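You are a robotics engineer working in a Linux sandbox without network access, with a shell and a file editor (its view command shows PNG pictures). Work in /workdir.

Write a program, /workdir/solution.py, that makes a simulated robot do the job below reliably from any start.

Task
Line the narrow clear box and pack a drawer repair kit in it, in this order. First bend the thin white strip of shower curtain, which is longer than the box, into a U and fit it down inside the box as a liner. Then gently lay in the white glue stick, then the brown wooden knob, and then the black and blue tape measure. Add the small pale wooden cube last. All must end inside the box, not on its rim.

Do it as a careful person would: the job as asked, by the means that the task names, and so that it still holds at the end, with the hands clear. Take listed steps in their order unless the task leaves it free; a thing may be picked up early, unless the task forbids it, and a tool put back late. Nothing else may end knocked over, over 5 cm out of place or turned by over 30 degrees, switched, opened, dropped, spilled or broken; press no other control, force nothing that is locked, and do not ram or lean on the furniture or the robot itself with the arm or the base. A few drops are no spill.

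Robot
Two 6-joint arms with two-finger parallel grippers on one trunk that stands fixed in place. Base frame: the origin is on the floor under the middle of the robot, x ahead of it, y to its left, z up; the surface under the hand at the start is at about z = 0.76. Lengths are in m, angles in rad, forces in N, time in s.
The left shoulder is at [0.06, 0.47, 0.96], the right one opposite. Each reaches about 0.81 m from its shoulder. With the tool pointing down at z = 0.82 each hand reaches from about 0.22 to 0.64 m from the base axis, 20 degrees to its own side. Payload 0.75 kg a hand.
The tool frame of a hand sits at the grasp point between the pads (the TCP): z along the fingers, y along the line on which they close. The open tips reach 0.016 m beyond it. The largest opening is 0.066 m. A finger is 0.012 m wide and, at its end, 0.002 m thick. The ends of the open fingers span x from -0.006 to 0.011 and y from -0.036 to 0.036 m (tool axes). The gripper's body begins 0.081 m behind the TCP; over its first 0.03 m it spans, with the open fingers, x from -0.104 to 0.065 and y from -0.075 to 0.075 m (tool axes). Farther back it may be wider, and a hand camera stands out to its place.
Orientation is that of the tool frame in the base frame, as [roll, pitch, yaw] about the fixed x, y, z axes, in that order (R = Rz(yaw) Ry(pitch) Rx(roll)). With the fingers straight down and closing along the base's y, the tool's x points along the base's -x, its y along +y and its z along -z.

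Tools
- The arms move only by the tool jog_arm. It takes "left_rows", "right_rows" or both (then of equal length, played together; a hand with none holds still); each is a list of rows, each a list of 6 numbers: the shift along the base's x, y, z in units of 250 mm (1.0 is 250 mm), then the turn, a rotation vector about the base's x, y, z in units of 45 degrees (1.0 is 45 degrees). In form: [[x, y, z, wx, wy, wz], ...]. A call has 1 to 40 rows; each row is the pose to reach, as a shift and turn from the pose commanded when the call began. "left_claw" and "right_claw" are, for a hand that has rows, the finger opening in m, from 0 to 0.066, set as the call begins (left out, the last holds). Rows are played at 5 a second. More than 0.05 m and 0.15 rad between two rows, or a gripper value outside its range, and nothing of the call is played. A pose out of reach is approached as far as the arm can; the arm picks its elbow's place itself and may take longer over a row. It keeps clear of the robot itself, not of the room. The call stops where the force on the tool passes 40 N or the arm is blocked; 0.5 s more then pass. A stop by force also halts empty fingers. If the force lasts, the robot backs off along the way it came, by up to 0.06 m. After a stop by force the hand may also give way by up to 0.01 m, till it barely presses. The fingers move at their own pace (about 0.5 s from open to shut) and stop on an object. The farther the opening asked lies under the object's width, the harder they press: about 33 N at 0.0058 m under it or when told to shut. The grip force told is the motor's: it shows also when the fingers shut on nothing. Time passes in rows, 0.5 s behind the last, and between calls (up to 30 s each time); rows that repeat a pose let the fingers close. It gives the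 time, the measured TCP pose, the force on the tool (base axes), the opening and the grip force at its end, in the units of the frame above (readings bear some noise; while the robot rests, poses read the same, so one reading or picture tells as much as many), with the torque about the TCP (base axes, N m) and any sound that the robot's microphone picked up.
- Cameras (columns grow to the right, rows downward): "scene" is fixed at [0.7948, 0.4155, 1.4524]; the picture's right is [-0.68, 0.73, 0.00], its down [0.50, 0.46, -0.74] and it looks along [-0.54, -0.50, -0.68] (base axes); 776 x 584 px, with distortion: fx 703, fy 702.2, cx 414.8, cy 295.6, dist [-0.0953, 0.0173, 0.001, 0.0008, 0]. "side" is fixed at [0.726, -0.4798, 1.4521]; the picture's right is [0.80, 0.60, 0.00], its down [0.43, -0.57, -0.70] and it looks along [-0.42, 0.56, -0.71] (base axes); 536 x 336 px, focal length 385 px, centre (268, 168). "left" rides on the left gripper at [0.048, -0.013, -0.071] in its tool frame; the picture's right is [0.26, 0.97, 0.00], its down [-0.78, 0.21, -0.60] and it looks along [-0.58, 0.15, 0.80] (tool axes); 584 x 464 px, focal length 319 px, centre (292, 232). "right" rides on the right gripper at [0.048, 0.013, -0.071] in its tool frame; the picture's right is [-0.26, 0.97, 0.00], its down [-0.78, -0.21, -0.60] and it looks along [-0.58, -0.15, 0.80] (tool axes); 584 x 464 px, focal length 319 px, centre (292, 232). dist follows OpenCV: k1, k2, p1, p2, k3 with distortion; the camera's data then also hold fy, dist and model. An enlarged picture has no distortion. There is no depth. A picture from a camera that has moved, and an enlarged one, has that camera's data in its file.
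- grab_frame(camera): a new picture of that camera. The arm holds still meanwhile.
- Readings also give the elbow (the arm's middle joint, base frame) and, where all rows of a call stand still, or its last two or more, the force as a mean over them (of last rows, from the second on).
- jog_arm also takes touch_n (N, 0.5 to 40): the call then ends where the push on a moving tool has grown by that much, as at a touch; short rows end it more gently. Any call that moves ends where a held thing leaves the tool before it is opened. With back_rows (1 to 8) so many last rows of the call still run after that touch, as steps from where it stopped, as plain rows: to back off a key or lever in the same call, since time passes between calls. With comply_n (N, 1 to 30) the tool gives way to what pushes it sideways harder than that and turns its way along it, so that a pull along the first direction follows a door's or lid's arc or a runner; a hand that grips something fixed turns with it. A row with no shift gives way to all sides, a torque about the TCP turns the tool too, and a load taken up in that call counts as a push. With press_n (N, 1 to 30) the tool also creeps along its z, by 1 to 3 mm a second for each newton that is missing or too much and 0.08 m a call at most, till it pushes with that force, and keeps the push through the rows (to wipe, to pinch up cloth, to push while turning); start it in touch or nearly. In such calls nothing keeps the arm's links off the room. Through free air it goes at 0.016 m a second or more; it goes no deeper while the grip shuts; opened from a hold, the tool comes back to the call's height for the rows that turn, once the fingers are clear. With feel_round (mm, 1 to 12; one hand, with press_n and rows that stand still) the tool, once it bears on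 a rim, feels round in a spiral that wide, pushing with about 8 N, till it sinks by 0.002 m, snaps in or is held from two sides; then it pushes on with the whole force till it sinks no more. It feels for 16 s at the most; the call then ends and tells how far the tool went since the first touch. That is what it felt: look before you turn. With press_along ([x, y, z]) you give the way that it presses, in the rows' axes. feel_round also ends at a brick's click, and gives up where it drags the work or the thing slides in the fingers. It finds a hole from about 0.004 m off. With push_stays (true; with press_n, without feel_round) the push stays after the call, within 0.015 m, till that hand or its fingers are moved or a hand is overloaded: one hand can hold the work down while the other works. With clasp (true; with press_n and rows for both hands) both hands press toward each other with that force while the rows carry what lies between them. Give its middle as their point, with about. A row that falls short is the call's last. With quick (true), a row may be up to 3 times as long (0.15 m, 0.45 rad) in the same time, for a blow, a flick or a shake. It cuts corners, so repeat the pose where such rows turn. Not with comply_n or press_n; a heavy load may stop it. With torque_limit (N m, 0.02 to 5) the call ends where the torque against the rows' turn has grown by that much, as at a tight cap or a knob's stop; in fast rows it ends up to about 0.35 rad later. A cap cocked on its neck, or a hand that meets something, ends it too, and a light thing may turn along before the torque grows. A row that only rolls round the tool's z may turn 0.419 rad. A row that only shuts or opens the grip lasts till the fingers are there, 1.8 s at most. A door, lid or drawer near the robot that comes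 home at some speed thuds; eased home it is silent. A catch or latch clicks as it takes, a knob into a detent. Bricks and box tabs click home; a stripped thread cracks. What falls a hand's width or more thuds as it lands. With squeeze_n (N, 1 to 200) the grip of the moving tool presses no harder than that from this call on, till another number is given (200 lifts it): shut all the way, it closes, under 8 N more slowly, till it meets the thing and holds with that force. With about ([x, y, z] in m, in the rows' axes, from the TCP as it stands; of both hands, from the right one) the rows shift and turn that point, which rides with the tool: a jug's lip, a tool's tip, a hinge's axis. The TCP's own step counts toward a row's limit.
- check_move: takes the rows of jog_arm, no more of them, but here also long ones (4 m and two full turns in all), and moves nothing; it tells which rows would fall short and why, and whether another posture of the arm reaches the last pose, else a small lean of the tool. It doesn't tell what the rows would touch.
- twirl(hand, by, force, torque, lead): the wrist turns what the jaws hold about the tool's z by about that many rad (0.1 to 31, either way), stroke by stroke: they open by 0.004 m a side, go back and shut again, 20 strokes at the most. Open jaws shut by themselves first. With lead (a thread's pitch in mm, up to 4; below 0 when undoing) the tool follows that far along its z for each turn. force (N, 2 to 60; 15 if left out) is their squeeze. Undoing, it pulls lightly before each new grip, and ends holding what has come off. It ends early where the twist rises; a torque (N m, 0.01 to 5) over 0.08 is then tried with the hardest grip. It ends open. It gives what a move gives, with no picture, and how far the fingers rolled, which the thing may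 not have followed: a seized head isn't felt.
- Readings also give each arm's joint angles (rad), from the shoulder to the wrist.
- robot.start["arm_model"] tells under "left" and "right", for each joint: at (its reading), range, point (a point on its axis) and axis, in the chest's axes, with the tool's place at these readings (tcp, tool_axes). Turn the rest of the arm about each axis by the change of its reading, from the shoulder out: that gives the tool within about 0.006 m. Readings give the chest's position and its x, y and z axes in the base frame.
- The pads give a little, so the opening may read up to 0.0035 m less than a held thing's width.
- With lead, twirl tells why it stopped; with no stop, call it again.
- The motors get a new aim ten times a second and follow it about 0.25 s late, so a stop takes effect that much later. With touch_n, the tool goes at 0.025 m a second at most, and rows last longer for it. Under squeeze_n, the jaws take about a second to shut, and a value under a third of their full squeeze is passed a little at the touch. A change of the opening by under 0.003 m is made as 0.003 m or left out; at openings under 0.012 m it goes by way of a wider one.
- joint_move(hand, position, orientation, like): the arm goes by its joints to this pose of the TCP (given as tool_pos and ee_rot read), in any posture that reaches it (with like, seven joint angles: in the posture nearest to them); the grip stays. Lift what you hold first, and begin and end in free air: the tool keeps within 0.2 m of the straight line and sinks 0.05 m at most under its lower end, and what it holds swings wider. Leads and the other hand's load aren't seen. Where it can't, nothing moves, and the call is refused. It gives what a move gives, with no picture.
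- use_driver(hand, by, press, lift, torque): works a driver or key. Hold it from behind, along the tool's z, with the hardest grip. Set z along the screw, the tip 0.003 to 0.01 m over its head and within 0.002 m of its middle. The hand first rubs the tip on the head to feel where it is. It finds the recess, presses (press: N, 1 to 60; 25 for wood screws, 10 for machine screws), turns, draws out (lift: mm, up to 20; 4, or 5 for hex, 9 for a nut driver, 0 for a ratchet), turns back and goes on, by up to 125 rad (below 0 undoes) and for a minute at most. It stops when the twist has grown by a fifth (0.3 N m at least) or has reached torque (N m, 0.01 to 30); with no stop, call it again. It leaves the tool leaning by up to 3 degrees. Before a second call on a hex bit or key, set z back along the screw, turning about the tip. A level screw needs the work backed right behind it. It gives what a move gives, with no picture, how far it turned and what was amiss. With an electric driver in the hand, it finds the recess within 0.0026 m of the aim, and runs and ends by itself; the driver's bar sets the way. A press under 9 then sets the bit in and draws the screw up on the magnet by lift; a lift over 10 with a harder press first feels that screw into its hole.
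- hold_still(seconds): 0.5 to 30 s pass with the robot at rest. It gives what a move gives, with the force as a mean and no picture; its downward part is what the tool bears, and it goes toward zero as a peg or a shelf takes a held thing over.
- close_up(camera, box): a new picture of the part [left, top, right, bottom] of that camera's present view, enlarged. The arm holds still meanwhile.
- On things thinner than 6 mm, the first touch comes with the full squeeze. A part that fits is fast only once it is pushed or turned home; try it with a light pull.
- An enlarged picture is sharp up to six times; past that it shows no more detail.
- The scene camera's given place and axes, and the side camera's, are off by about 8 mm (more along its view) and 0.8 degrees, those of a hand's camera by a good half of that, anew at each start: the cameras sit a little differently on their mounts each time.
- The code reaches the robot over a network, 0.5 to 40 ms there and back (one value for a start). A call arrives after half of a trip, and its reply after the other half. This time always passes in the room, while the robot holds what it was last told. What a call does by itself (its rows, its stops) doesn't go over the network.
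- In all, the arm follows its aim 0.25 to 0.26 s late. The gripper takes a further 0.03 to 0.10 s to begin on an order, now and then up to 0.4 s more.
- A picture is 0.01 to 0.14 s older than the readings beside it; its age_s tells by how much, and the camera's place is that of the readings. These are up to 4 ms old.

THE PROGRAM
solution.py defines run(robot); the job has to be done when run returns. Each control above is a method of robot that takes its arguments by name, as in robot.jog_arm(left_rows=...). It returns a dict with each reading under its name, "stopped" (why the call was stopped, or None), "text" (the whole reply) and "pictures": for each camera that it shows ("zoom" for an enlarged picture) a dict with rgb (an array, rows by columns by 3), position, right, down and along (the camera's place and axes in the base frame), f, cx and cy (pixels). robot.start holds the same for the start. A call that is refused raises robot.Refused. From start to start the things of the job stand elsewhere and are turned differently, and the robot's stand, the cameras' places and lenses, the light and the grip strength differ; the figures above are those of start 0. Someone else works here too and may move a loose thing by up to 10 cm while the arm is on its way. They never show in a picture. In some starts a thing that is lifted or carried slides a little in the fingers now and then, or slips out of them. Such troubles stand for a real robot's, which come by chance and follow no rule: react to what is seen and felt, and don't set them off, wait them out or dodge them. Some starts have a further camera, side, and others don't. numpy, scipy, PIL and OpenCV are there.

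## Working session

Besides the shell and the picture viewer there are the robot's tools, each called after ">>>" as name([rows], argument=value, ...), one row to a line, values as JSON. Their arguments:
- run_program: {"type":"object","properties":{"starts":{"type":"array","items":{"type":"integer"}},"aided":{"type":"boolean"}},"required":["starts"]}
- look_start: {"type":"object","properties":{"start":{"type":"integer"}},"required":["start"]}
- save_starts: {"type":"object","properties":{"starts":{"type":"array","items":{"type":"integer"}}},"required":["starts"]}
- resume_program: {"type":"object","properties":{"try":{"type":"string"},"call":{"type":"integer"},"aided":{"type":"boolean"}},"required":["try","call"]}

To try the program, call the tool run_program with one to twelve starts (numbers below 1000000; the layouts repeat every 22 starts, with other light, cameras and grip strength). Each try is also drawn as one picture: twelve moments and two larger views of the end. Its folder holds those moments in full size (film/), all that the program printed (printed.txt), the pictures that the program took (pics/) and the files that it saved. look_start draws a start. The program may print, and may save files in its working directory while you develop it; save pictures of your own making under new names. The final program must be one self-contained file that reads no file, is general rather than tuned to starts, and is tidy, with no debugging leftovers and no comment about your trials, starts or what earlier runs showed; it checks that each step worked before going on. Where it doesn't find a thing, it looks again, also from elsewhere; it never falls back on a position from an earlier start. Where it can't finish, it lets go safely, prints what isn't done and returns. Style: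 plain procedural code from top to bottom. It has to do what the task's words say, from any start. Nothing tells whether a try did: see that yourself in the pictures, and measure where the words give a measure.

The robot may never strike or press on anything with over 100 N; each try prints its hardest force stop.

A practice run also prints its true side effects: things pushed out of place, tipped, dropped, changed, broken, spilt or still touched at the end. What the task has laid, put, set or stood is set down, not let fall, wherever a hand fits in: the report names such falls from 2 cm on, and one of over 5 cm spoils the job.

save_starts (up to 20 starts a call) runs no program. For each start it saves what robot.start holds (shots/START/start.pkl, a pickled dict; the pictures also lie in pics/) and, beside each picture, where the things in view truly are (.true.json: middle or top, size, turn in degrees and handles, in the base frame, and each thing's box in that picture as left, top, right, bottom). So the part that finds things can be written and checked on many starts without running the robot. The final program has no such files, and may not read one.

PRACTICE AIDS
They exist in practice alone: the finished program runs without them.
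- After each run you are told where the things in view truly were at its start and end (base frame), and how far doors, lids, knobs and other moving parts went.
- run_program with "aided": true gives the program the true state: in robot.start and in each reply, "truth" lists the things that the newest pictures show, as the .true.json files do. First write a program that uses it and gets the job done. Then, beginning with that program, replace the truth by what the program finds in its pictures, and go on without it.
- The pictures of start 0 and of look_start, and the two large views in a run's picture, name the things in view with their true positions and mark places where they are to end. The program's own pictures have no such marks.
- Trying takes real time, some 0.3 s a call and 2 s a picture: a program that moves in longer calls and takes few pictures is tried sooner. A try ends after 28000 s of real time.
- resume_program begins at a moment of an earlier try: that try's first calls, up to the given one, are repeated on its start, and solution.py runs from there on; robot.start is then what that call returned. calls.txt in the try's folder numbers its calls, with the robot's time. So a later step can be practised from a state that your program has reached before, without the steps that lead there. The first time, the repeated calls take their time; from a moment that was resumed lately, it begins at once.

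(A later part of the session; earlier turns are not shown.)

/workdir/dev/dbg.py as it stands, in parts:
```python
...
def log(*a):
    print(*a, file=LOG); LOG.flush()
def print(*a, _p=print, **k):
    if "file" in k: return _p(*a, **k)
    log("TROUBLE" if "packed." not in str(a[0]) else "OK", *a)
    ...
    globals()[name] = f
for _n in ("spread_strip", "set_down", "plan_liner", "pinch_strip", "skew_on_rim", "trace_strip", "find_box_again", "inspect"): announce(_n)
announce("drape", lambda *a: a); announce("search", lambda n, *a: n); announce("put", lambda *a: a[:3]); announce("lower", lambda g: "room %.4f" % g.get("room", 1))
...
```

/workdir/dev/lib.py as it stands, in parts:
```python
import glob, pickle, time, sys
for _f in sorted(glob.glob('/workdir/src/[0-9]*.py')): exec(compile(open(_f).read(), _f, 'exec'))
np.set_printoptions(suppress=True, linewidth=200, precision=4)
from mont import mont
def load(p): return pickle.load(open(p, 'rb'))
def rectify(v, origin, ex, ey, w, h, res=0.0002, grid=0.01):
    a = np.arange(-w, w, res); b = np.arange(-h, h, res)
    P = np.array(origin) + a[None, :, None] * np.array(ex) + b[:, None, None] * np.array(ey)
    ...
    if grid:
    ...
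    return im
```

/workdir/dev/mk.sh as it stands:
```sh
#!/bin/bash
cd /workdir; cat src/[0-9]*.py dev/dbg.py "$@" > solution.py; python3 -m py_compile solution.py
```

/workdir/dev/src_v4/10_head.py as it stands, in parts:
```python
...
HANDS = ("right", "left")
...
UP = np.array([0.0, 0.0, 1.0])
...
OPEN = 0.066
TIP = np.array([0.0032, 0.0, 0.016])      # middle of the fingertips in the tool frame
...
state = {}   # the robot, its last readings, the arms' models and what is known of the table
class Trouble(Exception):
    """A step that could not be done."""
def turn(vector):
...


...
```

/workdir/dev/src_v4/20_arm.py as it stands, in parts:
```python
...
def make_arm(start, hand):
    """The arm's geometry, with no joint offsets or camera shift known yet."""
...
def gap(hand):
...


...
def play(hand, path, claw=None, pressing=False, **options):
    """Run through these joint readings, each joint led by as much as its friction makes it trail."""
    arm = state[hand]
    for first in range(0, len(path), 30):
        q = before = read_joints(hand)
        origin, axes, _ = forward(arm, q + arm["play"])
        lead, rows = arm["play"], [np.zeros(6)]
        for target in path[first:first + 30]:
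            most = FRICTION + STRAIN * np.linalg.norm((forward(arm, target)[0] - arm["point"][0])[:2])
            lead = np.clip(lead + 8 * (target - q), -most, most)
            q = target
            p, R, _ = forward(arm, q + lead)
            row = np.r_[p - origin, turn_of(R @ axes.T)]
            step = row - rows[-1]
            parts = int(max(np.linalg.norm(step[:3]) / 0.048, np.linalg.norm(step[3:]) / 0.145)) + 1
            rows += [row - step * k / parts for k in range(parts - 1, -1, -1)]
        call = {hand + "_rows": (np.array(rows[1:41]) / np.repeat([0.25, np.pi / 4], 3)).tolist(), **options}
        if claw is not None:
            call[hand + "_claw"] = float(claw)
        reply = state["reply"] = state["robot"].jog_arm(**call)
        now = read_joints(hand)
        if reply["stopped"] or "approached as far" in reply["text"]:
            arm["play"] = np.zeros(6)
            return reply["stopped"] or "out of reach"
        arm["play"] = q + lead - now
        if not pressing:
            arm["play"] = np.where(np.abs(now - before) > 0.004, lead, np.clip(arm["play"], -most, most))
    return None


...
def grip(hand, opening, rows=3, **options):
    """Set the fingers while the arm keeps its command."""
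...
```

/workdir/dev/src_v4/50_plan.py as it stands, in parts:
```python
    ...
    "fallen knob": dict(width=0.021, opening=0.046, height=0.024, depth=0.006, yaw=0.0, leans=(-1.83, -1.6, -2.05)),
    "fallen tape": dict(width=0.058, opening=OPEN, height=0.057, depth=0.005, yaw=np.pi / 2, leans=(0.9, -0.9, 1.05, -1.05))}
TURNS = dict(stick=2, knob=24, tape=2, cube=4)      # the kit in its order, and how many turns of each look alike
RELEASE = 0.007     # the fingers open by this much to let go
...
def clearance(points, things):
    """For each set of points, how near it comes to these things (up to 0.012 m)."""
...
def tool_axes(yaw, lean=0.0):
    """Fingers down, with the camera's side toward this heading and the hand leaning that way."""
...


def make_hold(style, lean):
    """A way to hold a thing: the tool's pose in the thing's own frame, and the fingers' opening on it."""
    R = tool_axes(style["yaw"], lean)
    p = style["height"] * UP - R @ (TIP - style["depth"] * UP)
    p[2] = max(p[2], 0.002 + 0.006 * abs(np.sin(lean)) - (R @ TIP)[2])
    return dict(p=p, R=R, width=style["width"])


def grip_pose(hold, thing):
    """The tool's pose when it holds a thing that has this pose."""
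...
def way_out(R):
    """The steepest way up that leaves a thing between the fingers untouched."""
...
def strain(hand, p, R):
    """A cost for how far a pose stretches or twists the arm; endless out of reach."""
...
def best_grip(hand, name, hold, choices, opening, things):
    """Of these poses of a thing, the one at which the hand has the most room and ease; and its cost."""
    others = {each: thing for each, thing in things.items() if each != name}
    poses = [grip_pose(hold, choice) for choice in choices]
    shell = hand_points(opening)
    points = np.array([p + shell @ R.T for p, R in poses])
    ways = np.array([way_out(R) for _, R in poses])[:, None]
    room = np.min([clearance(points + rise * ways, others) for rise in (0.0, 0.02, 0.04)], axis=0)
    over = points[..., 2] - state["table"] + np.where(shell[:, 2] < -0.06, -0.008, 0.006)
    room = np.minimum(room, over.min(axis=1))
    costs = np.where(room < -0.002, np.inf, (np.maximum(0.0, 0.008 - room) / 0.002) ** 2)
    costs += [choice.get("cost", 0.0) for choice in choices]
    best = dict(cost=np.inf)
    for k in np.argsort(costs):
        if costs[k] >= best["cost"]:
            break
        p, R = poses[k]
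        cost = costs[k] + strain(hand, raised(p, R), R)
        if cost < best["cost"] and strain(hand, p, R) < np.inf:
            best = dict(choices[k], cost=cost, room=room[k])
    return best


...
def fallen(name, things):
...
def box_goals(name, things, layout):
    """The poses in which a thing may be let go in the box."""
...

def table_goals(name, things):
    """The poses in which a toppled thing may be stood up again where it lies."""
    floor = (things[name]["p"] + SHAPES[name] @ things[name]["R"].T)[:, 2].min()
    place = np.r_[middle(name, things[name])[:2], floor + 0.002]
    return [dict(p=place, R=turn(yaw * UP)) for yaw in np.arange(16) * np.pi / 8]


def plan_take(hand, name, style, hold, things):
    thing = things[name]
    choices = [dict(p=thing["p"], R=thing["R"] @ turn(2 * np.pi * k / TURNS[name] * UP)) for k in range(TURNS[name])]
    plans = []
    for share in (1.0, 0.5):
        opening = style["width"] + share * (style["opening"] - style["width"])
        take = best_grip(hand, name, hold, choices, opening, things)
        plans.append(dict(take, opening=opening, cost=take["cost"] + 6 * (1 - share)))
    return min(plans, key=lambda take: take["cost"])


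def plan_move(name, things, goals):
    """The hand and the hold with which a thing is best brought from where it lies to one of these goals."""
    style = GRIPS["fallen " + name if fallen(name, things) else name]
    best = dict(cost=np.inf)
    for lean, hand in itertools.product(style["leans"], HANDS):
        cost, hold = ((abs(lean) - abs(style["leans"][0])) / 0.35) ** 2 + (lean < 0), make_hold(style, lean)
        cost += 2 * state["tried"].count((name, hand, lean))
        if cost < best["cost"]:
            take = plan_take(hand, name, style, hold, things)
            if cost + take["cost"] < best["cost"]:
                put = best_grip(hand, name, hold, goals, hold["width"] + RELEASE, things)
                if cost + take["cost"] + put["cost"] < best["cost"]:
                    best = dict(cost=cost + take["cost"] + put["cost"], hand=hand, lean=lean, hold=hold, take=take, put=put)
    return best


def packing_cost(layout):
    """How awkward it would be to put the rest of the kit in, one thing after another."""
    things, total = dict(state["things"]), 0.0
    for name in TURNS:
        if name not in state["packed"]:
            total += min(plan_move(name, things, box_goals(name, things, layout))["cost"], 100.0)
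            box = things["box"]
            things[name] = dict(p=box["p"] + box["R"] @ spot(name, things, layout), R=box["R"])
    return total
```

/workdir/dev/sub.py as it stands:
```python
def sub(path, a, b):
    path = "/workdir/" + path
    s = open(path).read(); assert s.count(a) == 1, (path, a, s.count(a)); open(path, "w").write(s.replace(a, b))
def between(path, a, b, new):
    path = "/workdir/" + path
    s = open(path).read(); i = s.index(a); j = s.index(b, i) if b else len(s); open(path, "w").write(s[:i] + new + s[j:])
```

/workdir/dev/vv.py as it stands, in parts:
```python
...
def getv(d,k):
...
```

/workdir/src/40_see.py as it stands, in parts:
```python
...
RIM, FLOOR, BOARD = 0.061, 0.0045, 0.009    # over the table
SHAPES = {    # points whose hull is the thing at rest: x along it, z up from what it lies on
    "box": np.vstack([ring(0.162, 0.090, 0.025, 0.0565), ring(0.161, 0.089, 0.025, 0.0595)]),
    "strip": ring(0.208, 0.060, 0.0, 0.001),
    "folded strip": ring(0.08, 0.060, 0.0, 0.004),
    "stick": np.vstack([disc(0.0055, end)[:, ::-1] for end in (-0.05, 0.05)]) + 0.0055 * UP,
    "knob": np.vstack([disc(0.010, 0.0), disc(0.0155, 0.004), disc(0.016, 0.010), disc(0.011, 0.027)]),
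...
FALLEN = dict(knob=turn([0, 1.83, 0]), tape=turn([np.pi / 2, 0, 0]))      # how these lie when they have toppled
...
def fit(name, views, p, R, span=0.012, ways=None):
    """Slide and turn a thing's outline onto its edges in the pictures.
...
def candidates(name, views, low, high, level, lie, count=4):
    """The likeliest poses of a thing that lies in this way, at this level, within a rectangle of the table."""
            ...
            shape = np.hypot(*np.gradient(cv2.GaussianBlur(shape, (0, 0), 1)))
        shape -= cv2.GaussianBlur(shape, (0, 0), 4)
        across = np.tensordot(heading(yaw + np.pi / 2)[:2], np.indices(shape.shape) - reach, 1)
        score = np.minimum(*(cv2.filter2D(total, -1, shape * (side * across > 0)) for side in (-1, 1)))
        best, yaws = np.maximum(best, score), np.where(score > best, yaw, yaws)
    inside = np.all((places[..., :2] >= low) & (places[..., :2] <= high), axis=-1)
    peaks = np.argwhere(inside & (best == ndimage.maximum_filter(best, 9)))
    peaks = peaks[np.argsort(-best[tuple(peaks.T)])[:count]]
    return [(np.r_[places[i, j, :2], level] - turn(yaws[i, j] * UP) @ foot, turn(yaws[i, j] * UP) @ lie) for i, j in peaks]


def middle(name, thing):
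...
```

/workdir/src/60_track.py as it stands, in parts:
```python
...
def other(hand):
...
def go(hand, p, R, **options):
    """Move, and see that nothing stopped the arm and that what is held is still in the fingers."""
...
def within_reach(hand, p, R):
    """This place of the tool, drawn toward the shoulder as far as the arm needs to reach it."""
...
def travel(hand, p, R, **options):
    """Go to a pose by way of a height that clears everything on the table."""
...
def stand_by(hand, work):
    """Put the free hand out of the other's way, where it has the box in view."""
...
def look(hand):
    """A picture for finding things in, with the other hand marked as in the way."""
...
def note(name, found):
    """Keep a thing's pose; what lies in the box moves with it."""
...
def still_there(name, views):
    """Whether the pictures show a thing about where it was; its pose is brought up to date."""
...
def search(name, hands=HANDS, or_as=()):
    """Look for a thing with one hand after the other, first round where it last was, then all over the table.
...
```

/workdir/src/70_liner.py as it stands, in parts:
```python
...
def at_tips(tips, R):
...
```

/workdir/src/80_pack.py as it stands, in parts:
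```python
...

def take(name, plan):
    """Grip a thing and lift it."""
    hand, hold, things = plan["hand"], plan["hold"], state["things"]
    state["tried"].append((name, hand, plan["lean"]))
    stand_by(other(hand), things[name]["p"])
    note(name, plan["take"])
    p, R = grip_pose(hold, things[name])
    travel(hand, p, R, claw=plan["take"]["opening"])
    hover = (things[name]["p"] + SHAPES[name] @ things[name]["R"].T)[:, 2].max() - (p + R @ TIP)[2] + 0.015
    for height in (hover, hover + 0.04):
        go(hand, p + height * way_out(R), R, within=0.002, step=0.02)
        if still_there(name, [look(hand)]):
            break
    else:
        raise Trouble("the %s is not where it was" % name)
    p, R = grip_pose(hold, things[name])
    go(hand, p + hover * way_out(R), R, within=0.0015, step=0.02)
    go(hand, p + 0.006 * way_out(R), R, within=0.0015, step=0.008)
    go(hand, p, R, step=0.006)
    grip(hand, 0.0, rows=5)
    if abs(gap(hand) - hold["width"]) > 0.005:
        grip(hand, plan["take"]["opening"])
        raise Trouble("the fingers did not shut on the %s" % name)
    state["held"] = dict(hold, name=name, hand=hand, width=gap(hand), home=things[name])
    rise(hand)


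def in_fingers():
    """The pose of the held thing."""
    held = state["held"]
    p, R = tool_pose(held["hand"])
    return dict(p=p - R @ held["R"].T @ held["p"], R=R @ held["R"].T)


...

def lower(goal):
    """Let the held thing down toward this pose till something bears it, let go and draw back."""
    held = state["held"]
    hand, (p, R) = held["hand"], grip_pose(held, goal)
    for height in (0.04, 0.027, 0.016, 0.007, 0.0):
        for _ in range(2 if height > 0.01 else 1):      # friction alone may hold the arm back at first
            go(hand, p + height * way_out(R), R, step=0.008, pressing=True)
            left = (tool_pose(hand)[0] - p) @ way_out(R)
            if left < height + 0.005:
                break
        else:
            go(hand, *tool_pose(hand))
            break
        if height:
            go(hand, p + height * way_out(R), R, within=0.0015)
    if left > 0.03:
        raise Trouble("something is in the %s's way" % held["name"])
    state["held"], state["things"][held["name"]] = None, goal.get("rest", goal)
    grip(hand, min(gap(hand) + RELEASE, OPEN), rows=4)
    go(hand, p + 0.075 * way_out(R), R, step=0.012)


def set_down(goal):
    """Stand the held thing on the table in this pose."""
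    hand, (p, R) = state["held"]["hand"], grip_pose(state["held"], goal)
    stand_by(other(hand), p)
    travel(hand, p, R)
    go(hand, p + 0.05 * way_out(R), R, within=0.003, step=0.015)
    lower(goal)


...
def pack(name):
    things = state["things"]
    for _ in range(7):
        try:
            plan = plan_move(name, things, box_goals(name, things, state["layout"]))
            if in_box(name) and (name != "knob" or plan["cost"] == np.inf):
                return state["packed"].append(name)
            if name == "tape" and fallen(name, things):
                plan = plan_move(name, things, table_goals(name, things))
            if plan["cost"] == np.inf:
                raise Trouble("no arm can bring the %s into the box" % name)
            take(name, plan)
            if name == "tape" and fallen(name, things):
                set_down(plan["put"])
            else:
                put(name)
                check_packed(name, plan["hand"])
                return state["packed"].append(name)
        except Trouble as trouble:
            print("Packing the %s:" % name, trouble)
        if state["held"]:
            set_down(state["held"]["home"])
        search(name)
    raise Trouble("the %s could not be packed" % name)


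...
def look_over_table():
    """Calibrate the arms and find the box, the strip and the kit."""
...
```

```bash
cd /workdir/dev && OMP_NUM_THREADS=1 python3 vv.py 3 stick 0 043_start117:16 043_start117:17 043_start117:10 043_start117:11 043_start117:12 043_start117:22; OMP_NUM_THREADS=1 python3 t29.py '043*117' stick; cat > /tmp/a.py <<'E'
from vv import *
d='/workdir/runs/043_start117'
V=[getv(d,k) for k in (10,11,12)]
for lv in (0,BOARD):
  for p,R in candidates('stick',V,(0.15,-0.13),(0.41,0.13),state['table']+lv,np.eye(3)):
    f=fit('stick',V,p,R); print(lv,f['p'],f['clear'],f['seen'],f['sides'])
v=getv(d,17); t=v['things']['stick']; print(fit('stick',[v],t['p'],t['R'],0.0025))
print(v['truth']['tape measure'] if 'tape measure' in v['truth'] else V[0]['truth']['tape measure'])
E
PYTHONPATH=. OMP_NUM_THREADS=1 python3 /tmp/a.py
```

```text
043_start117 8 stick off [ 46. -41.] [ 1.7 -2.5] c0.06 s0.85 [0.   0.08 0.01 0.05] | [-15.3  11.7] c0.14 s0.71 [0.01 0.02 0.03 0.23]
043_start117 16 stick off [ 3. -2.] [-0.8  0.5] c0.81 s0.65 [0.   0.77 0.   0.83] | [-3.5  0.3] c0.81 s0.66 [0.11 0.84 0.   0.79]
043_start117 22 stick off [ 3. -1.] [-1.7  0.2] c0.82 s0.69 [0.29 0.87 0.   0.7 ] | [4.3 0.4] c0.82 s0.69 [0.   0.84 0.26 0.77]Traceback (most recent call last):
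  File "/tmp/a.py", line 1, in <module>
    from vv import *
  File "/workdir/dev/vv.py", line 1, in <module>
    from lib import *
  File "/workdir/dev/lib.py", line 2, in <module>
    for _f in sorted(glob.glob('/workdir/src/[0-9]*.py')): exec(compile(open(_f).read(), _f, 'exec'))
                                                           ~~~~^^^^^^^^^^^^^^^^^^^^^^^^^^^^^^^^^^^^^^
  File "/workdir/src/10_head.py", line 3, in <module>
    import cv2
ModuleNotFoundError: No module named 'cv2'
```

View /tmp/m.png

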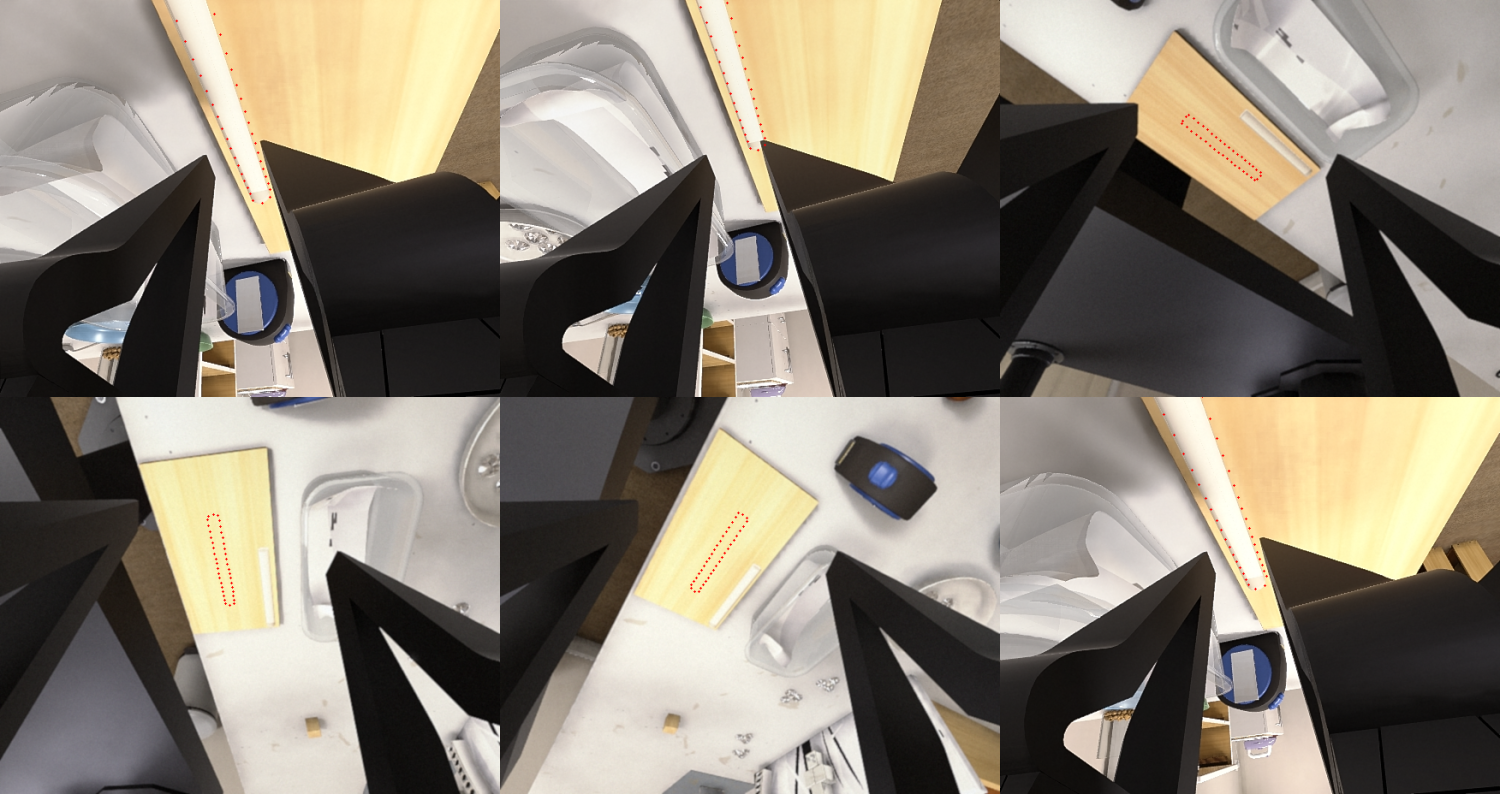

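```bash
cd /workdir/dev && cp /tmp/a.py t31.py && OMP_NUM_THREADS=1 python3 t31.py; cat > t32.py <<'E'
from vv import *
d='/workdir/runs/043_start98'
for ks in ((24,25,26,27),(30,31,32,33),(60,61,62,63)):
  V=[getv(d,k) for k in ks]; c=np.array(V[0]['truth']['tape measure']['centre']); print(c)
  for lie in (np.eye(3),FALLEN['tape']):
    for p,R in candidates('tape',V,c[:2]-0.13,c[:2]+0.13,state['table'],lie):
      f=fit('tape',V,p,R); print(lie[2,2].round(),middle('tape',dict(p=p,R=R)),round(np.degrees(np.arctan2(R[1,0],R[0,0]))),middle('tape',f),round(np.degrees(np.arctan2(f['R'][1,0],f['R'][0,0]))),'%.2f %.1f'%(f['clear'],f['seen']),f['sides'])
E
OMP_NUM_THREADS=1 python3 t32.py
```

```text
0 [ 0.3201 -0.0381  0.7586] 0.6513639203593379 3.0000000000000004 [0.3696 0.7555 0.4042 0.6273]
0 [ 0.2911 -0.0399  0.7586] 0.2156156710641015 3.000000000000001 [0.0619 0.3099 0.0744 0.1859]
0 [ 0.1779 -0.0936  0.7586] 0.4807677568027341 2.0 [0.3557 0.9574 0.4292 0.0453]
0 [ 0.2911 -0.0402  0.7586] 0.21561408680901847 3.000000000000001 [0.0602 0.3079 0.0742 0.1883]
0.009 [ 0.3209 -0.0359  0.7676] 0.7866376811546869 3.0000000000000004 [0.7084 0.9325 0.1995 0.7433]
0.009 [0.3421 0.0099 0.7676] 0.5181766201042547 3.0000000000000004 [0.1145 0.8704 0.225  0.3234]
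0.009 [ 0.2931 -0.0322  0.7676] 0.18360709049452675 3.000000000000001 [0.0595 0.1995 0.0905 0.2114]
0.009 [ 0.1837 -0.0871  0.7676] 0.4865933084979699 2.0 [0.3472 0.9573 0.4526 0.0548]
{'p': array([ 0.3213, -0.036 ,  0.7676]), 'R': array([[ 0.0064,  1.    ,  0.    ],
       [-1.    ,  0.0064,  0.    ],
       [ 0.    ,  0.    ,  1.    ]]), 'clear': np.float64(0.8029635281271961), 'sides': array([0.    , 0.8551, 0.1661, 0.7771]), 'seen': np.float64(0.712109375)}
{'name': 'tape measure', 'centre': [0.361, 0.147, 0.793], 'size': [0.072, 0.032, 0.067], 'yaw': -176.0, 'tilt': 1, 'foot_top_z': [0.76, 0.827]}
[0.39  0.242 0.776]
1.0 [0.42  0.244 0.792] 109 [0.4271 0.2341 0.792 ] 103 0.09 4.0 [ 0.2925 -0.0092  0.014   0.0543]
1.0 [0.398 0.246 0.792] 24 [0.3991 0.2533 0.792 ] 2 0.42 4.0 [0.3128 0.8066 0.5225 0.019 ]
1.0 [0.38  0.248 0.792] 72 [0.3935 0.2453 0.792 ] 55 0.14 4.0 [0.0402 0.052  0.2962 0.1626]
1.0 [0.402 0.266 0.792] 157 [0.399  0.2534 0.792 ] -180 0.40 4.0 [0.5058 0.0161 0.3128 0.7657]
0.0 [0.4   0.238 0.779] -101 [0.3995 0.2387 0.779 ] -98 0.43 4.0 [0.2411 0.5337 0.5261 0.3324]
0.0 [0.362 0.24  0.779] 169 [0.3531 0.2442 0.779 ] 176 0.10 4.0 [0.     0.0225 0.3513 0.0061]
0.0 [0.438 0.242 0.779] -161 [0.4227 0.2365 0.779 ] -144 0.11 4.0 [-0.018   0.015   0.1193  0.3803]
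0.0 [0.392 0.28  0.779] -61 [0.3967 0.2541 0.779 ] -41 0.13 4.0 [0.0553 0.1227 0.1511 0.1962]
[0.388 0.255 0.776]
1.0 [0.418 0.257 0.792] 109 [0.4031 0.2638 0.792 ] 112 0.10 4.0 [0.0359 0.1056 0.2354 0.0259]
1.0 [0.398 0.261 0.792] 24 [0.3984 0.2669 0.792 ] 1 0.41 4.0 [0.3847 0.7387 0.404  0.0652]
1.0 [0.396 0.281 0.792] 12 [0.399  0.2669 0.792 ] -3 0.48 4.0 [0.4043 0.881  0.5328 0.0714]
1.0 [0.382 0.265 0.792] 60 [0.3966 0.2598 0.792 ] 54 0.13 4.0 [0.084  0.0399 0.2707 0.1418]
0.0 [0.398 0.253 0.779] -111 [0.3989 0.2505 0.779 ] -98 0.41 4.0 [0.1089 0.4527 0.6605 0.3032]
0.0 [0.434 0.253 0.779] -161 [0.4422 0.255  0.779 ] -178 0.10 4.0 [0.3054 0.0293 0.     0.0136]
0.0 [0.398 0.293 0.779] -71 [0.397  0.2674 0.779 ] -49 0.14 4.0 [0.0465 0.1523 0.1936 0.1603]
0.0 [0.36  0.261 0.779] 149 [0.3518 0.255  0.779 ] 127 0.06 3.6 [0.0305 0.151  0.0284 0.04  ]
[0.395 0.206 0.776]
1.0 [0.401 0.234 0.792] 0 [0.4041 0.2177 0.792 ] 1 0.48 4.0 [0.417  0.8925 0.5243 0.0993]
1.0 [0.423 0.214 0.792] 109 [0.4087 0.2194 0.792 ] 116 0.11 4.0 [0.0195 0.1324 0.255  0.0541]
1.0 [0.383 0.214 0.792] 72 [0.396  0.2174 0.792 ] 71 0.11 4.0 [0.0307 0.0482 0.2791 0.1166]
1.0 [0.403 0.214 0.792] 24 [0.4039 0.2176 0.792 ] 1 0.48 4.0 [0.4203 0.895  0.5249 0.0923]
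0.0 [0.403 0.206 0.779] -171 [0.4042 0.201  0.779 ] -160 0.22 3.8 [0.3394 0.1443 0.0591 0.365 ]
0.0 [0.407 0.24  0.779] 70 [0.404 0.221 0.779] 47 0.13 4.0 [0.1504 0.1984 0.0326 0.1486]
0.0 [0.361 0.174 0.779] 30 [0.3587 0.191  0.779 ] 25 0.10 3.3 [0.1844 0.0808 0.     0.0925]
0.0 [0.447 0.174 0.779] -31 [0.4475 0.1932 0.779 ] -27 0.11 3.8 [-0.      0.1098  0.198   0.1215]
```

```bash
cd /workdir/dev && cat > /tmp/ed.py <<'E'
from sub import *
sub('src/40_see.py','''    return [(np.r_[places[i, j, :2], level] - turn(yaws[i, j] * UP) @ foot, turn(yaws[i, j] * UP) @ lie) for i, j in peaks]
''','''    quarters = np.arange(1 if lie[2, 2] > 0.9 else 4) * np.pi / 2      # toppled things look much alike when turned
    poses = [(np.r_[places[i, j, :2], level], turn((yaws[i, j] + more) * UP)) for i, j in peaks for more in quarters]
    return [(p - R @ foot, R @ lie) for p, R in poses]
''')
sub('src/50_plan.py','''"fallen tape": dict(width=0.058, opening=OPEN, height=0.057, depth=0.005, yaw=np.pi / 2, leans=(0.9, -0.9, 1.05, -1.05))}''',
'''"fallen tape": dict(width=0.063, opening=OPEN, height=0.050, depth=0.005, yaw=np.pi / 2, wedge=0.012,
                        leans=(0.8, -0.8, 0.95, -0.95, 0.65, -0.65, 1.1, -1.1))}''')
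sub('src/50_plan.py','''return dict(p=p, R=R, width=style["width"])''','''return dict(p=p, R=R, width=style["width"], wedge=style.get("wedge", 0.0))''')
between('src/50_plan.py','def table_goals','def plan_take','''def tipped_up(tape, angle=np.pi / 2):
    """The pose of the toppled tape measure when it is tipped by this angle over the edge of its base."""
    side = np.sign(tape["R"][2, 1])
    edge, R = tape["p"] - 0.0145 * side * tape["R"][:, 1], turn(-side * angle * tape["R"][:, 0])
    return dict(p=edge + R @ (tape["p"] - edge) - 0.003 * np.sin(angle) * UP, R=R @ tape["R"])


''')
sub('src/50_plan.py','''def plan_move(name, things, goals):
    """The hand and the hold with which a thing is best brought from where it lies to one of these goals."""
''','''def plan_move(name, things, layout):
    """The hand and the hold with which a thing is best brought into the box, or the toppled tape measure stood up."""
''')
sub('src/50_plan.py','''    best = dict(cost=np.inf)
    for lean, hand in''','''    goals, best = box_goals(name, things, layout), dict(cost=np.inf)
    for lean, hand in''')
sub('src/50_plan.py','''                put = best_grip(hand, name, hold, goals, hold["width"] + RELEASE, things)
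''','''                ends = [tipped_up(take)] if hold["wedge"] else goals
                put = best_grip(hand, name, hold, ends, hold["width"] + RELEASE, things)
''')
sub('src/50_plan.py','plan_move(name, things, box_goals(name, things, layout))','plan_move(name, things, layout)')
between('src/80_pack.py','def take(','def in_fingers','''def take(name, plan):
    """Come down over a thing, see that it is there, and grip it."""
    hand, hold, things = plan["hand"], plan["hold"], state["things"]
    state["tried"].append((name, hand, plan["lean"]))
    stand_by(other(hand), things[name]["p"])
    note(name, plan["take"])
    p, R = grip_pose(hold, things[name])
    travel(hand, p, R, claw=plan["take"]["opening"])
    hover = ((things[name]["p"] + SHAPES[name] @ things[name]["R"].T)[:, 2].max() - (p + R @ TIP)[2] + 0.015) * way_out(R)
    for back in (0.0, 0.06):
        go(hand, within_reach(hand, p + hover + back * R @ [0.25, 0, -1], R), R, within=0.002, step=0.02)
        if still_there(name, [look(hand)]):
            break
    else:
        raise Trouble("the %s is not where it was" % name)
    p, R = grip_pose(hold, things[name])
    aside = hold["wedge"] * things[name]["R"][:, 2]     # what is too wide to straddle is taken from its round end
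    go(hand, p + aside + hover, R, within=0.0015, step=0.02)
    go(hand, p + aside + 0.006 * way_out(R), R, within=0.0015, step=0.008)
    go(hand, p - aside / 2, R, step=0.006)
    grip(hand, 0.0, rows=5)
    if abs(gap(hand) - hold["width"]) > 0.005:
        grip(hand, plan["take"]["opening"])
        raise Trouble("the fingers did not shut on the %s" % name)
    state["held"] = dict(hold, name=name, hand=hand, width=gap(hand), home=things[name])


''')
between('src/80_pack.py','''    state["held"], state["things"][held["name"]] = None, goal.get''','def set_down','''    release(goal)


def stand_up():
    """Tip the held tape measure up onto its base."""
    held, start = state["held"], in_fingers()
    for angle in np.linspace(0, np.pi / 2, 7)[1:]:
        go(held["hand"], *grip_pose(held, tipped_up(start, angle)), step=0.01, pressing=True)
    release(tipped_up(start))


''')
sub('src/80_pack.py','''def lower(goal):
    """Let the held thing down toward this pose till something bears it, let go and draw back."""
''','''def release(goal):
    """Let go of the held thing, which stands in about this pose, and draw back."""
    held = state["held"]
    hand, (p, R) = held["hand"], grip_pose(held, goal)
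    state["held"], state["things"][held["name"]] = None, goal.get("rest", goal)
    grip(hand, min(gap(hand) + RELEASE, OPEN), rows=4)
    go(hand, p + 0.075 * way_out(R), R, step=0.012)


def lower(goal):
    """Let the held thing down toward this pose till something bears it, and release it."""
''')
sub('src/80_pack.py','plan = plan_move(name, things, box_goals(name, things, state["layout"]))','plan = plan_move(name, things, state["layout"])')
sub('src/80_pack.py','''            if name == "tape" and fallen(name, things):
                plan = plan_move(name, things, table_goals(name, things))
''','')
sub('src/80_pack.py','''            if name == "tape" and fallen(name, things):
                set_down(plan["put"])
''','''            if plan["hold"]["wedge"]:
                stand_up()
''')
sub('dev/dbg.py','"spread_strip", "set_down",','"spread_strip", "set_down", "stand_up",')
E
python3 - <<'E'
import sys; sys.path.insert(0,'.'); exec(open('/tmp/ed.py').read())
E
OMP_NUM_THREADS=1 python3 t32.py | grep -E "^\[| 0\.[5-9][0-9] "; grep -n "plan_move\|table_goals" t7.py e2[0-4].py
cat > e25.py <<'E'

import re
S = int(re.findall(r"start(\d+)", os.getcwd())[-1])
def main(robot):
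    state.update(pickle.load(open("/workdir/runs/043_start%d/state_tape.pkl" % S, "rb")))
    state.update(robot=robot, reply=robot.start, tried=[], held=None)
    for h in HANDS: state[h]["play"] = np.zeros(6)
    CUR[0] = "tape"
    search("tape"); pack("tape"); pack("cube")
_run = main
E
./mk.sh dev/e25.py
```

```text
[0.39  0.242 0.776]
0.0 [0.4   0.238 0.779] -11 [0.3985 0.2398 0.779 ] 1 0.63 4.0 [0.5312 0.4405 0.6637 0.8864]
[0.388 0.255 0.776]
0.0 [0.398 0.253 0.779] -21 [0.3974 0.2533 0.779 ] -3 0.59 4.0 [0.551  0.3805 0.5569 0.8771]
[0.395 0.206 0.776]
0.0 [0.403 0.206 0.779] 9 [0.4035 0.2037 0.779 ] 0 0.58 4.0 [0.502  0.3234 0.6088 0.8958]
0.0 [0.407 0.24  0.779] -110 [0.4037 0.2113 0.779 ] -97 0.27 4.0 [0.163  0.58   0.069  0.2235]
t7.py:13:        p=plan_move(n,things,box_goals(n,things,l))
```

>>> resume_program(try="043_start98", call=230, aided=true)

```text
start 98: the program ran to its end; ended at 453 s after 135 calls; force stops 0; side effects: none; picture: runs/047_start98/film.png
truly, at the start (base frame, m): shower curtain scrap middle [0.37, -0.2, 0.761], its own corners [[0.264, -0.178, 0.76], [0.268, -0.238, 0.76], [0.476, -0.222, 0.76], [0.472, -0.162, 0.76]], 100% lying open; ring box top [0.415, -0.02, 0.764], turned -76.0 degrees; glue stick middle [0.28, 0.0, 0.774], turned 0.0 degrees; old wooden knob middle [0.333, 0.202, 0.773], turned -175.0 degrees; tape measure middle [0.332, 0.273, 0.793], turned 48.0 degrees; wooden block middle [0.274, -0.264, 0.772], turned 139.0 degrees; ring box middle [0.415, -0.02, 0.79], turned -76.0 degrees; trial board middle [0.28, 0.0, 0.764], turned -90.0 degrees; clear gem middle [0.528, 0.063, 0.767], turned -137.0 degrees; clear gem middle [0.536, 0.088, 0.767], turned 154.0 degrees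; gem cluster middle [0.524, -0.178, 0.763], turned -15.0 degrees; black gem middle [0.532, 0.205, 0.767], turned 67.0 degrees; white dish middle [0.555, 0.075, 0.773], turned -90.0 degrees; orange gem middle [0.53, 0.242, 0.767], turned 91.0 degrees; clear gem middle [0.549, 0.047, 0.767], turned -8.0 degrees; clear gem middle [0.557, 0.071, 0.767], turned -133.0 degrees
truly, at the end (base frame, m): shower curtain scrap middle [0.416, -0.025, 0.775], its own corners [[0.403, -0.09, 0.817], [0.452, -0.082, 0.812], [0.43, 0.043, 0.801], [0.376, 0.042, 0.797]], 68% lying open; ring box top [0.413, -0.02, 0.764], turned -76.0 degrees; glue stick middle [0.433, -0.017, 0.77], turned 16.0 degrees; old wooden knob middle [0.421, -0.06, 0.778], turned -125.0 degrees; tape measure middle [0.404, 0.001, 0.798], turned -76.0 degrees; wooden block middle [0.419, -0.056, 0.803], turned 180.0 degrees; ring box middle [0.413, -0.02, 0.79], turned -76.0 degrees; gem cluster middle [0.552, -0.116, 0.763], turned -70.0 degrees; trial board middle [0.279, 0.0, 0.764], turned -90.0 degrees; clear gem middle [0.528, 0.063, 0.767], turned -137.0 degrees; gem cluster middle [0.524, -0.178, 0.763], turned -15.0 degrees; clear gem middle [0.549, 0.047, 0.767], turned -8.0 degrees; clear gem middle [0.536, 0.088, 0.767], turned 154.0 degrees; white dish middle [0.555, 0.075, 0.773], turned -90.0 degrees; clear gem middle [0.557, 0.071, 0.767], turned -133.0 degrees; clear gem middle [0.564, 0.093, 0.767], turned -67.0 degrees
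```

```bash
cd /workdir && cut -c1-150 runs/047*/log.txt | head -90
```

```text
SEARCH tape #0
  move r [ 0.293 -0.361  0.284] err [1.8 0.2 1.1] 1.0 F [14.  6.  4.] gap 0.0659 #1 
  move l [0.431 0.319 0.184] err [  0.8  -2.5 -12.7] 121.1 F [15. -5.  1.] gap 0.0656 #2 
  look 1 l  box [0.415, -0.02, 0.79] y-76.0 t0 tape [0.39, 0.242, 0.776] y3.0 t90
  move l [0.378 0.365 0.184] err [-1.8 -0.4 12.4] 2.9 F [13. -4. -1.] gap 0.0656 #5 
  look 2 l  box [0.415, -0.02, 0.79] y-76.0 t0 tape [0.39, 0.242, 0.776] y3.0 t90
  move l [0.308 0.366 0.184] err [ 1.7 -1.5  2.7] 0.9 F [11. -3.  1.] gap 0.0656 #8 
  look 3 l  box [0.415, -0.02, 0.79] y-76.0 t0 tape [0.39, 0.242, 0.776] y3.0 t90
  move l [0.254 0.322 0.184] err [-1.1  0.7  0.8] 0.6 F [11. -6.  2.] gap 0.0656 #11 
  look 4 l  box [0.415, -0.02, 0.79] y-76.0 t0 tape [0.39, 0.242, 0.776] y3.0 t90
find tape 4 (array([0.3976, 0.271 , 0.779 ]), np.float64(0.1), np.float64(0.66), np.float64(3.6))
SEARCH -> tape
PACK tape #13
TAKE ('tape', 'left', 'lean 1.10', 'cost 2.2 room 0.0099 0.0120', (-1, -1)) #13
  move r [ 0.388 -0.299  0.254] err [-0.8  0.5 -5.7] 1.3 F [-13.  -8.  -6.] gap 0.0659 #14 
  move l [0.398 0.223 0.13 ] err [-2.   1.  -8.7] 1.6 F [-10.  13.   1.] gap 0.0656 #15 
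  move l [0.398 0.223 0.051] err [-0.2  1.   1.7] 0.3 F [ 2. -2.  5.] gap 0.0656 #16 
  look 5 l  box [0.415, -0.02, 0.79] y-76.0 t0 tape [0.39, 0.242, 0.776] y3.0 t90
  fit tape [5] [0.397  0.2697 0.779 ] y2.3 moved [-0.6 -1.3  0. ] clear 0.47 seen 1.00
  fit tape [5] [0.3972 0.2698 0.779 ] y2.3 moved [-0.5 -1.2  0. ] clear 0.47 seen 1.00
  move l [0.399 0.21  0.051] err [-0.1 -0.4  0.4] 0.3 F [ 15. -14.  -4.] gap 0.0656 #22 
  move l [0.399 0.21  0.02 ] err [ 0.9 -0.1 -0.1] 0.1 F [ 14. -13.  -6.] gap 0.0656 #25 
  move l [0.399 0.228 0.014] err [-0.7 -2.3  3.1] 0.5 F [ 12. -13.  -5.] gap 0.0659 #26 
  grip l 0.0000 gap 0.0651 #27
STAND_UP  #27
  move l [0.398 0.231 0.027] err [ 0.7  2.3 -1.4] 0.8 F [ 12. -12.  -6.] gap 0.0651 #28 
  move l [0.398 0.238 0.037] err [ 0.5  1.9 -0.5] 0.8 F [13. -8. -7.] gap 0.0651 #29 
  move l [0.398 0.248 0.045] err [ 0.4  1.7 -0. ] 0.8 F [14. -7. -7.] gap 0.0651 #30 
  move l [0.397 0.26  0.05 ] err [0.2 1.2 1.1] 1.1 F [ 3. -2.  2.] gap 0.0651 #31 
  move l [0.397 0.272 0.052] err [-0.9  0.2  0. ] 1.7 F [ 2. -1.  4.] gap 0.0651 #32 
  move l [0.396 0.285 0.05 ] err [-0.8 -0.9 -0.2] 1.9 F [-10.  -1.   5.] gap 0.0651 #33 
  grip l 0.0660 gap 0.0659 #34
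  move l [0.396 0.285 0.125] err [ 2.6 -0.9  3.2] 1.7 F [-3. -1. -9.] gap 0.0659 #35 
SEARCH tape #35
  move r [ 0.293 -0.361  0.284] err [ 0.5 -0.8  6.4] 1.5 F [15.  7.  4.] gap 0.0659 #36 
  move l [0.486 0.338 0.184] err [-0.8 -0.2 -7.9] 2.0 F [-16.   5.  -3.] gap 0.0659 #37 
  look 6 l  box [0.415, -0.02, 0.79] y-76.0 t0 tape [0.387, 0.29, 0.793] y4.0 t1
  move l [0.433 0.384 0.184] err [ 1.1 -0.9  5.5] 1.1 F [14. -4.  1.] gap 0.0659 #40 
  look 7 l  box [0.415, -0.02, 0.79] y-76.0 t0 tape [0.387, 0.29, 0.793] y4.0 t1
  move l [0.363 0.386 0.184] err [ 0.3 -0.3  2.8] 0.9 F [13. -3.  2.] gap 0.0659 #43 
  look 8 l  box [0.415, -0.02, 0.79] y-76.0 t0 tape [0.387, 0.29, 0.793] y4.0 t1
  move l [0.308 0.342 0.184] err [1.4 0.3 0.8] 0.6 F [12. -5. -0.] gap 0.0659 #46 
  look 9 l  box [0.415, -0.02, 0.79] y-76.0 t0 tape [0.387, 0.29, 0.793] y4.0 t1
find tape 4 (array([0.397 , 0.2853, 0.761 ]), np.float64(2.9), np.float64(0.67), np.float64(4.0))
SEARCH -> tape
TAKE ('tape', 'left', 'lean 0.15', 'cost 10.6 room 0.0120 0.0019', (-1, -1)) #48
  move r [ 0.388 -0.299  0.254] err [ 0.2  0.4 -5.9] 1.8 F [-12.  -7.  -5.] gap 0.0659 #49 
  move l [0.4   0.285 0.13 ] err [-2.9  0.7 -5. ] 1.2 F [-11.   6.   1.] gap 0.0559 #50 
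  move l [0.4   0.285 0.082] err [1.  1.2 0.2] 0.4 F [ 2. -2.  5.] gap 0.0559 #51 
  look 10 l  box [0.415, -0.02, 0.79] y-76.0 t0 tape [0.387, 0.29, 0.793] y4.0 t1
  fit tape [10] [0.3989 0.2848 0.761 ] y-175.0 moved [ 1.9 -0.5  0. ] clear 0.45 seen 0.74
  fit tape [10] [0.3989 0.2849 0.761 ] y-175.1 moved [ 1.9 -0.4  0. ] clear 0.45 seen 0.75
  move l [0.401 0.285 0.082] err [-1.  -0.   0.2] 0.3 F [-11.   7.   1.] gap 0.0559 #54 
  move l [0.401 0.285 0.034] err [-0.1 -0.2  1.3] 0.3 F [ 2. -1.  6.] gap 0.0559 #55 
  move l [0.401 0.285 0.028] err [-0.4 -0.  -0.4] 0.2 F [ 2. -1.  7.] gap 0.0559 #56 
  grip l 0.0000 gap 0.0319 #57
PUT ('tape',) #57
  move l [0.401 0.285 0.075] err [ 0.4  0.2 -2.1] 0.7 F [ -1.   0. -12.] gap 0.0319 #58 
  move l [0.401 0.285 0.13 ] err [ 1.4 -1.2 -0.3] 0.4 F [  0.  -0. -12.] gap 0.0319 #59 
  move l [ 0.411 -0.009  0.13 ] err [  0.8   3.2 -14.1] 2.1 F [-18.  22.  -5.] gap 0.0319 #60 
  move l [ 0.411 -0.009  0.104] err [ 1.2 -0.6  0. ] 0.3 F [ 22. -26.  -3.] gap 0.0319 #61 
  look 11 r  box [0.415, -0.02, 0.79] y-76.0 t0 tape [0.408, 0.0, 0.869] y-79.0 t1
  look 12 l  box [0.415, -0.02, 0.79] y-76.0 t0 tape [0.408, 0.0, 0.87] y-79.0 t1
  fit box [11, 12] [ 0.4181 -0.0261  0.761 ] y102.3 moved [ 0.  -0.2  0. ] clear 0.91 seen 0.90
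  fit box [11, 12] [ 0.4181 -0.0261  0.761 ] y102.3 moved [ 0.  -0.2  0. ] clear 0.91 seen 0.90
  fit tape [11, 12] [ 0.4128 -0.0052  0.8385] y102.2 moved [1.8 2.6 1.9] clear 0.48 seen 0.98
  fit tape [11, 12] [ 0.4128 -0.0053  0.8385] y102.2 moved [ 1.8  2.6 13.9] clear 0.48 seen 0.98
  move l [ 0.411 -0.009  0.104] err [0.5 0.6 0.4] 0.2 F [ 15. -18.  -6.] gap 0.0319 #66 
LOWER room 0.0019 #66
  move l [ 0.411 -0.009  0.074] err [-1.2  1.9  0.4] 0.4 F [ 3. -3.  4.] gap 0.0319 #67 
  move l [ 0.411 -0.009  0.074] err [0.4 0.1 1. ] 0.1 F [-17.  23.  -3.] gap 0.0319 #69 
  move l [ 0.411 -0.009  0.061] err [ 0.1 -0.6  0.5] 0.1 F [ 2. -2.  3.] gap 0.0319 #70 
  move l [ 0.411 -0.009  0.061] err [ 0.1 -0.3 -1.3] 0.0 F [  9. -13.  -1.] gap 0.0319 #71 
  move l [ 0.411 -0.009  0.05 ] err [-0.5  0.7 -0.6] 0.1 F [ 1. -3.  3.] gap 0.0319 #72 
  move l [ 0.411 -0.009  0.05 ] err [0.3 0.4 0.3] 0.2 F [ 21. -26.  -6.] gap 0.0319 #76 
  move l [ 0.411 -0.009  0.041] err [-1.3 -0.1  2.1] 0.3 F [ 2. -0.  4.] gap 0.0319 #77 
  move l [ 0.411 -0.009  0.041] err [ 1.2 -1.1  1.8] 0.5 F [-13.  15.   6.] gap 0.0316 #82 
  move l [ 0.411 -0.009  0.034] err [-1.6 -1.4 -1.4] 0.2 F [-2.  2.  7.] gap 0.0319 #83 
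  grip l 0.0389 gap 0.0386 #84
  move l [ 0.411 -0.009  0.109] err [ 2.  -1.8 -3. ] 0.4 F [ 2. -4. -6.] gap 0.0386 #85 
INSPECT  #85
  move l [ 0.413 -0.011  0.13 ] err [ 0.7 -0.3 -0.3] 0.1 F [-0. -1. -8.] gap 0.0386 #86 
  move l [0.4   0.056 0.154] err [ 2.3 -0.6  3.5] 0.6 F [ 16. -20.   1.] gap 0.0656 #87 
  look 13 l  box [0.413, -0.02, 0.79] y-76.0 t0 tape [0.404, 0.001, 0.798] y-76.0 t1
  look 14 r  box [0.413, -0.02, 0.79] y-76.0 t0 tape [0.404, 0.001, 0.798] y-76.0 t1
  fit box [13, 14] [ 0.4162 -0.0253  0.761 ] y103.6 moved [-1.9  0.8  0. ] clear 0.91 seen 1.88
  fit box [13, 14] [ 0.4161 -0.0252  0.761 ] y103.5 moved [-2.1  1.   0. ] clear 0.91 seen 1.88
  fit tape [13, 14] [ 0.4074 -0.0054  0.7665] y102.2 moved [-3.4  1.1  0. ] clear 0.54 seen 2.00
  fit tape [13, 14] [ 0.4073 -0.0052  0.7665] y102.0 moved [-3.5  1.3  0. ] clear 0.55 seen 2.00
PACK cube #91
```

```bash
cd /workdir/dev && python3 - <<'E'
from sub import *
sub('src/20_arm.py','for first in range(0, len(path), 30):','for first in range(0, len(path), 22):      # so few that no call turns the tool half round')
sub('src/20_arm.py','path[first:first + 30]','path[first:first + 22]')
sub('dev/t7.py','plan_move(n,things,box_goals(n,things,l))','plan_move(n,things,l)')
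E
grep -hE "  move .* [1-9][0-9]+\.[0-9] F" ../runs/04[0-3]*/log.txt | cut -c1-140 | head; cat > e26.py <<'E'

import re
S = int(re.findall(r"start(\d+)", os.getcwd())[-1])
def main(robot):
    state.update(robot=robot, reply=robot.start, things={}, packed=[], tried=[], held=None, layout=(-1, 1))
    for hand in HANDS: state[hand] = make_arm(robot.start, hand)
    look_over_table(); CUR[0] = "tape"
    things = state["things"]; t = things["tape"]
    def free(s): 
        pts = np.array([t["p"] + s * d * t["R"][:, 1] + a * t["R"][:, 0] + 0.015 * UP for d in (0.03, 0.06, 0.09) for a in (-0.03, 0, 0.03)])
        return clearance(pts, {k: v for k, v in things.items() if k != "tape"}) - 0.1 * max(0, pts[:, 0].max() - 0.49) - 0.1 * max(0, 0.23 - pts[:, 0].min()) + 0.0001 * s * (S % 2 - 0.5)
    s = max((1, -1), key=free); way = s * t["R"][:, 1]
    R = min((tool_axes(np.arctan2(way[1], way[0]) + k * np.pi / 2) for k in range(4)), key=lambda R: strain("left", t["p"] + 0.1 * UP, R))
    stand_by("right", t["p"])
    travel("left", *at_tips(t["p"] - 0.035 * way + 0.13 * UP, R), claw=0.0)
    go("left", *at_tips(t["p"] - 0.035 * way + 0.055 * UP, R), within=0.002)
    go("left", *at_tips(t["p"] + 0.02 * way + 0.055 * UP, R), step=0.015)
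    search("tape"); log("FALLEN", fallen("tape", things))
    try: pack("tape"); log("OK packed")
    except Trouble as e: log("OK not", e)
_run = main
E
./mk.sh dev/e26.py
```

```text
  move l [ 0.411 -0.009  0.13 ] err [-54.2 236.4  -0.6] 105.3 F [0. 0. 0.] gap 0.0 #229 stopped in row 4 (left hand): the held thing left th
```

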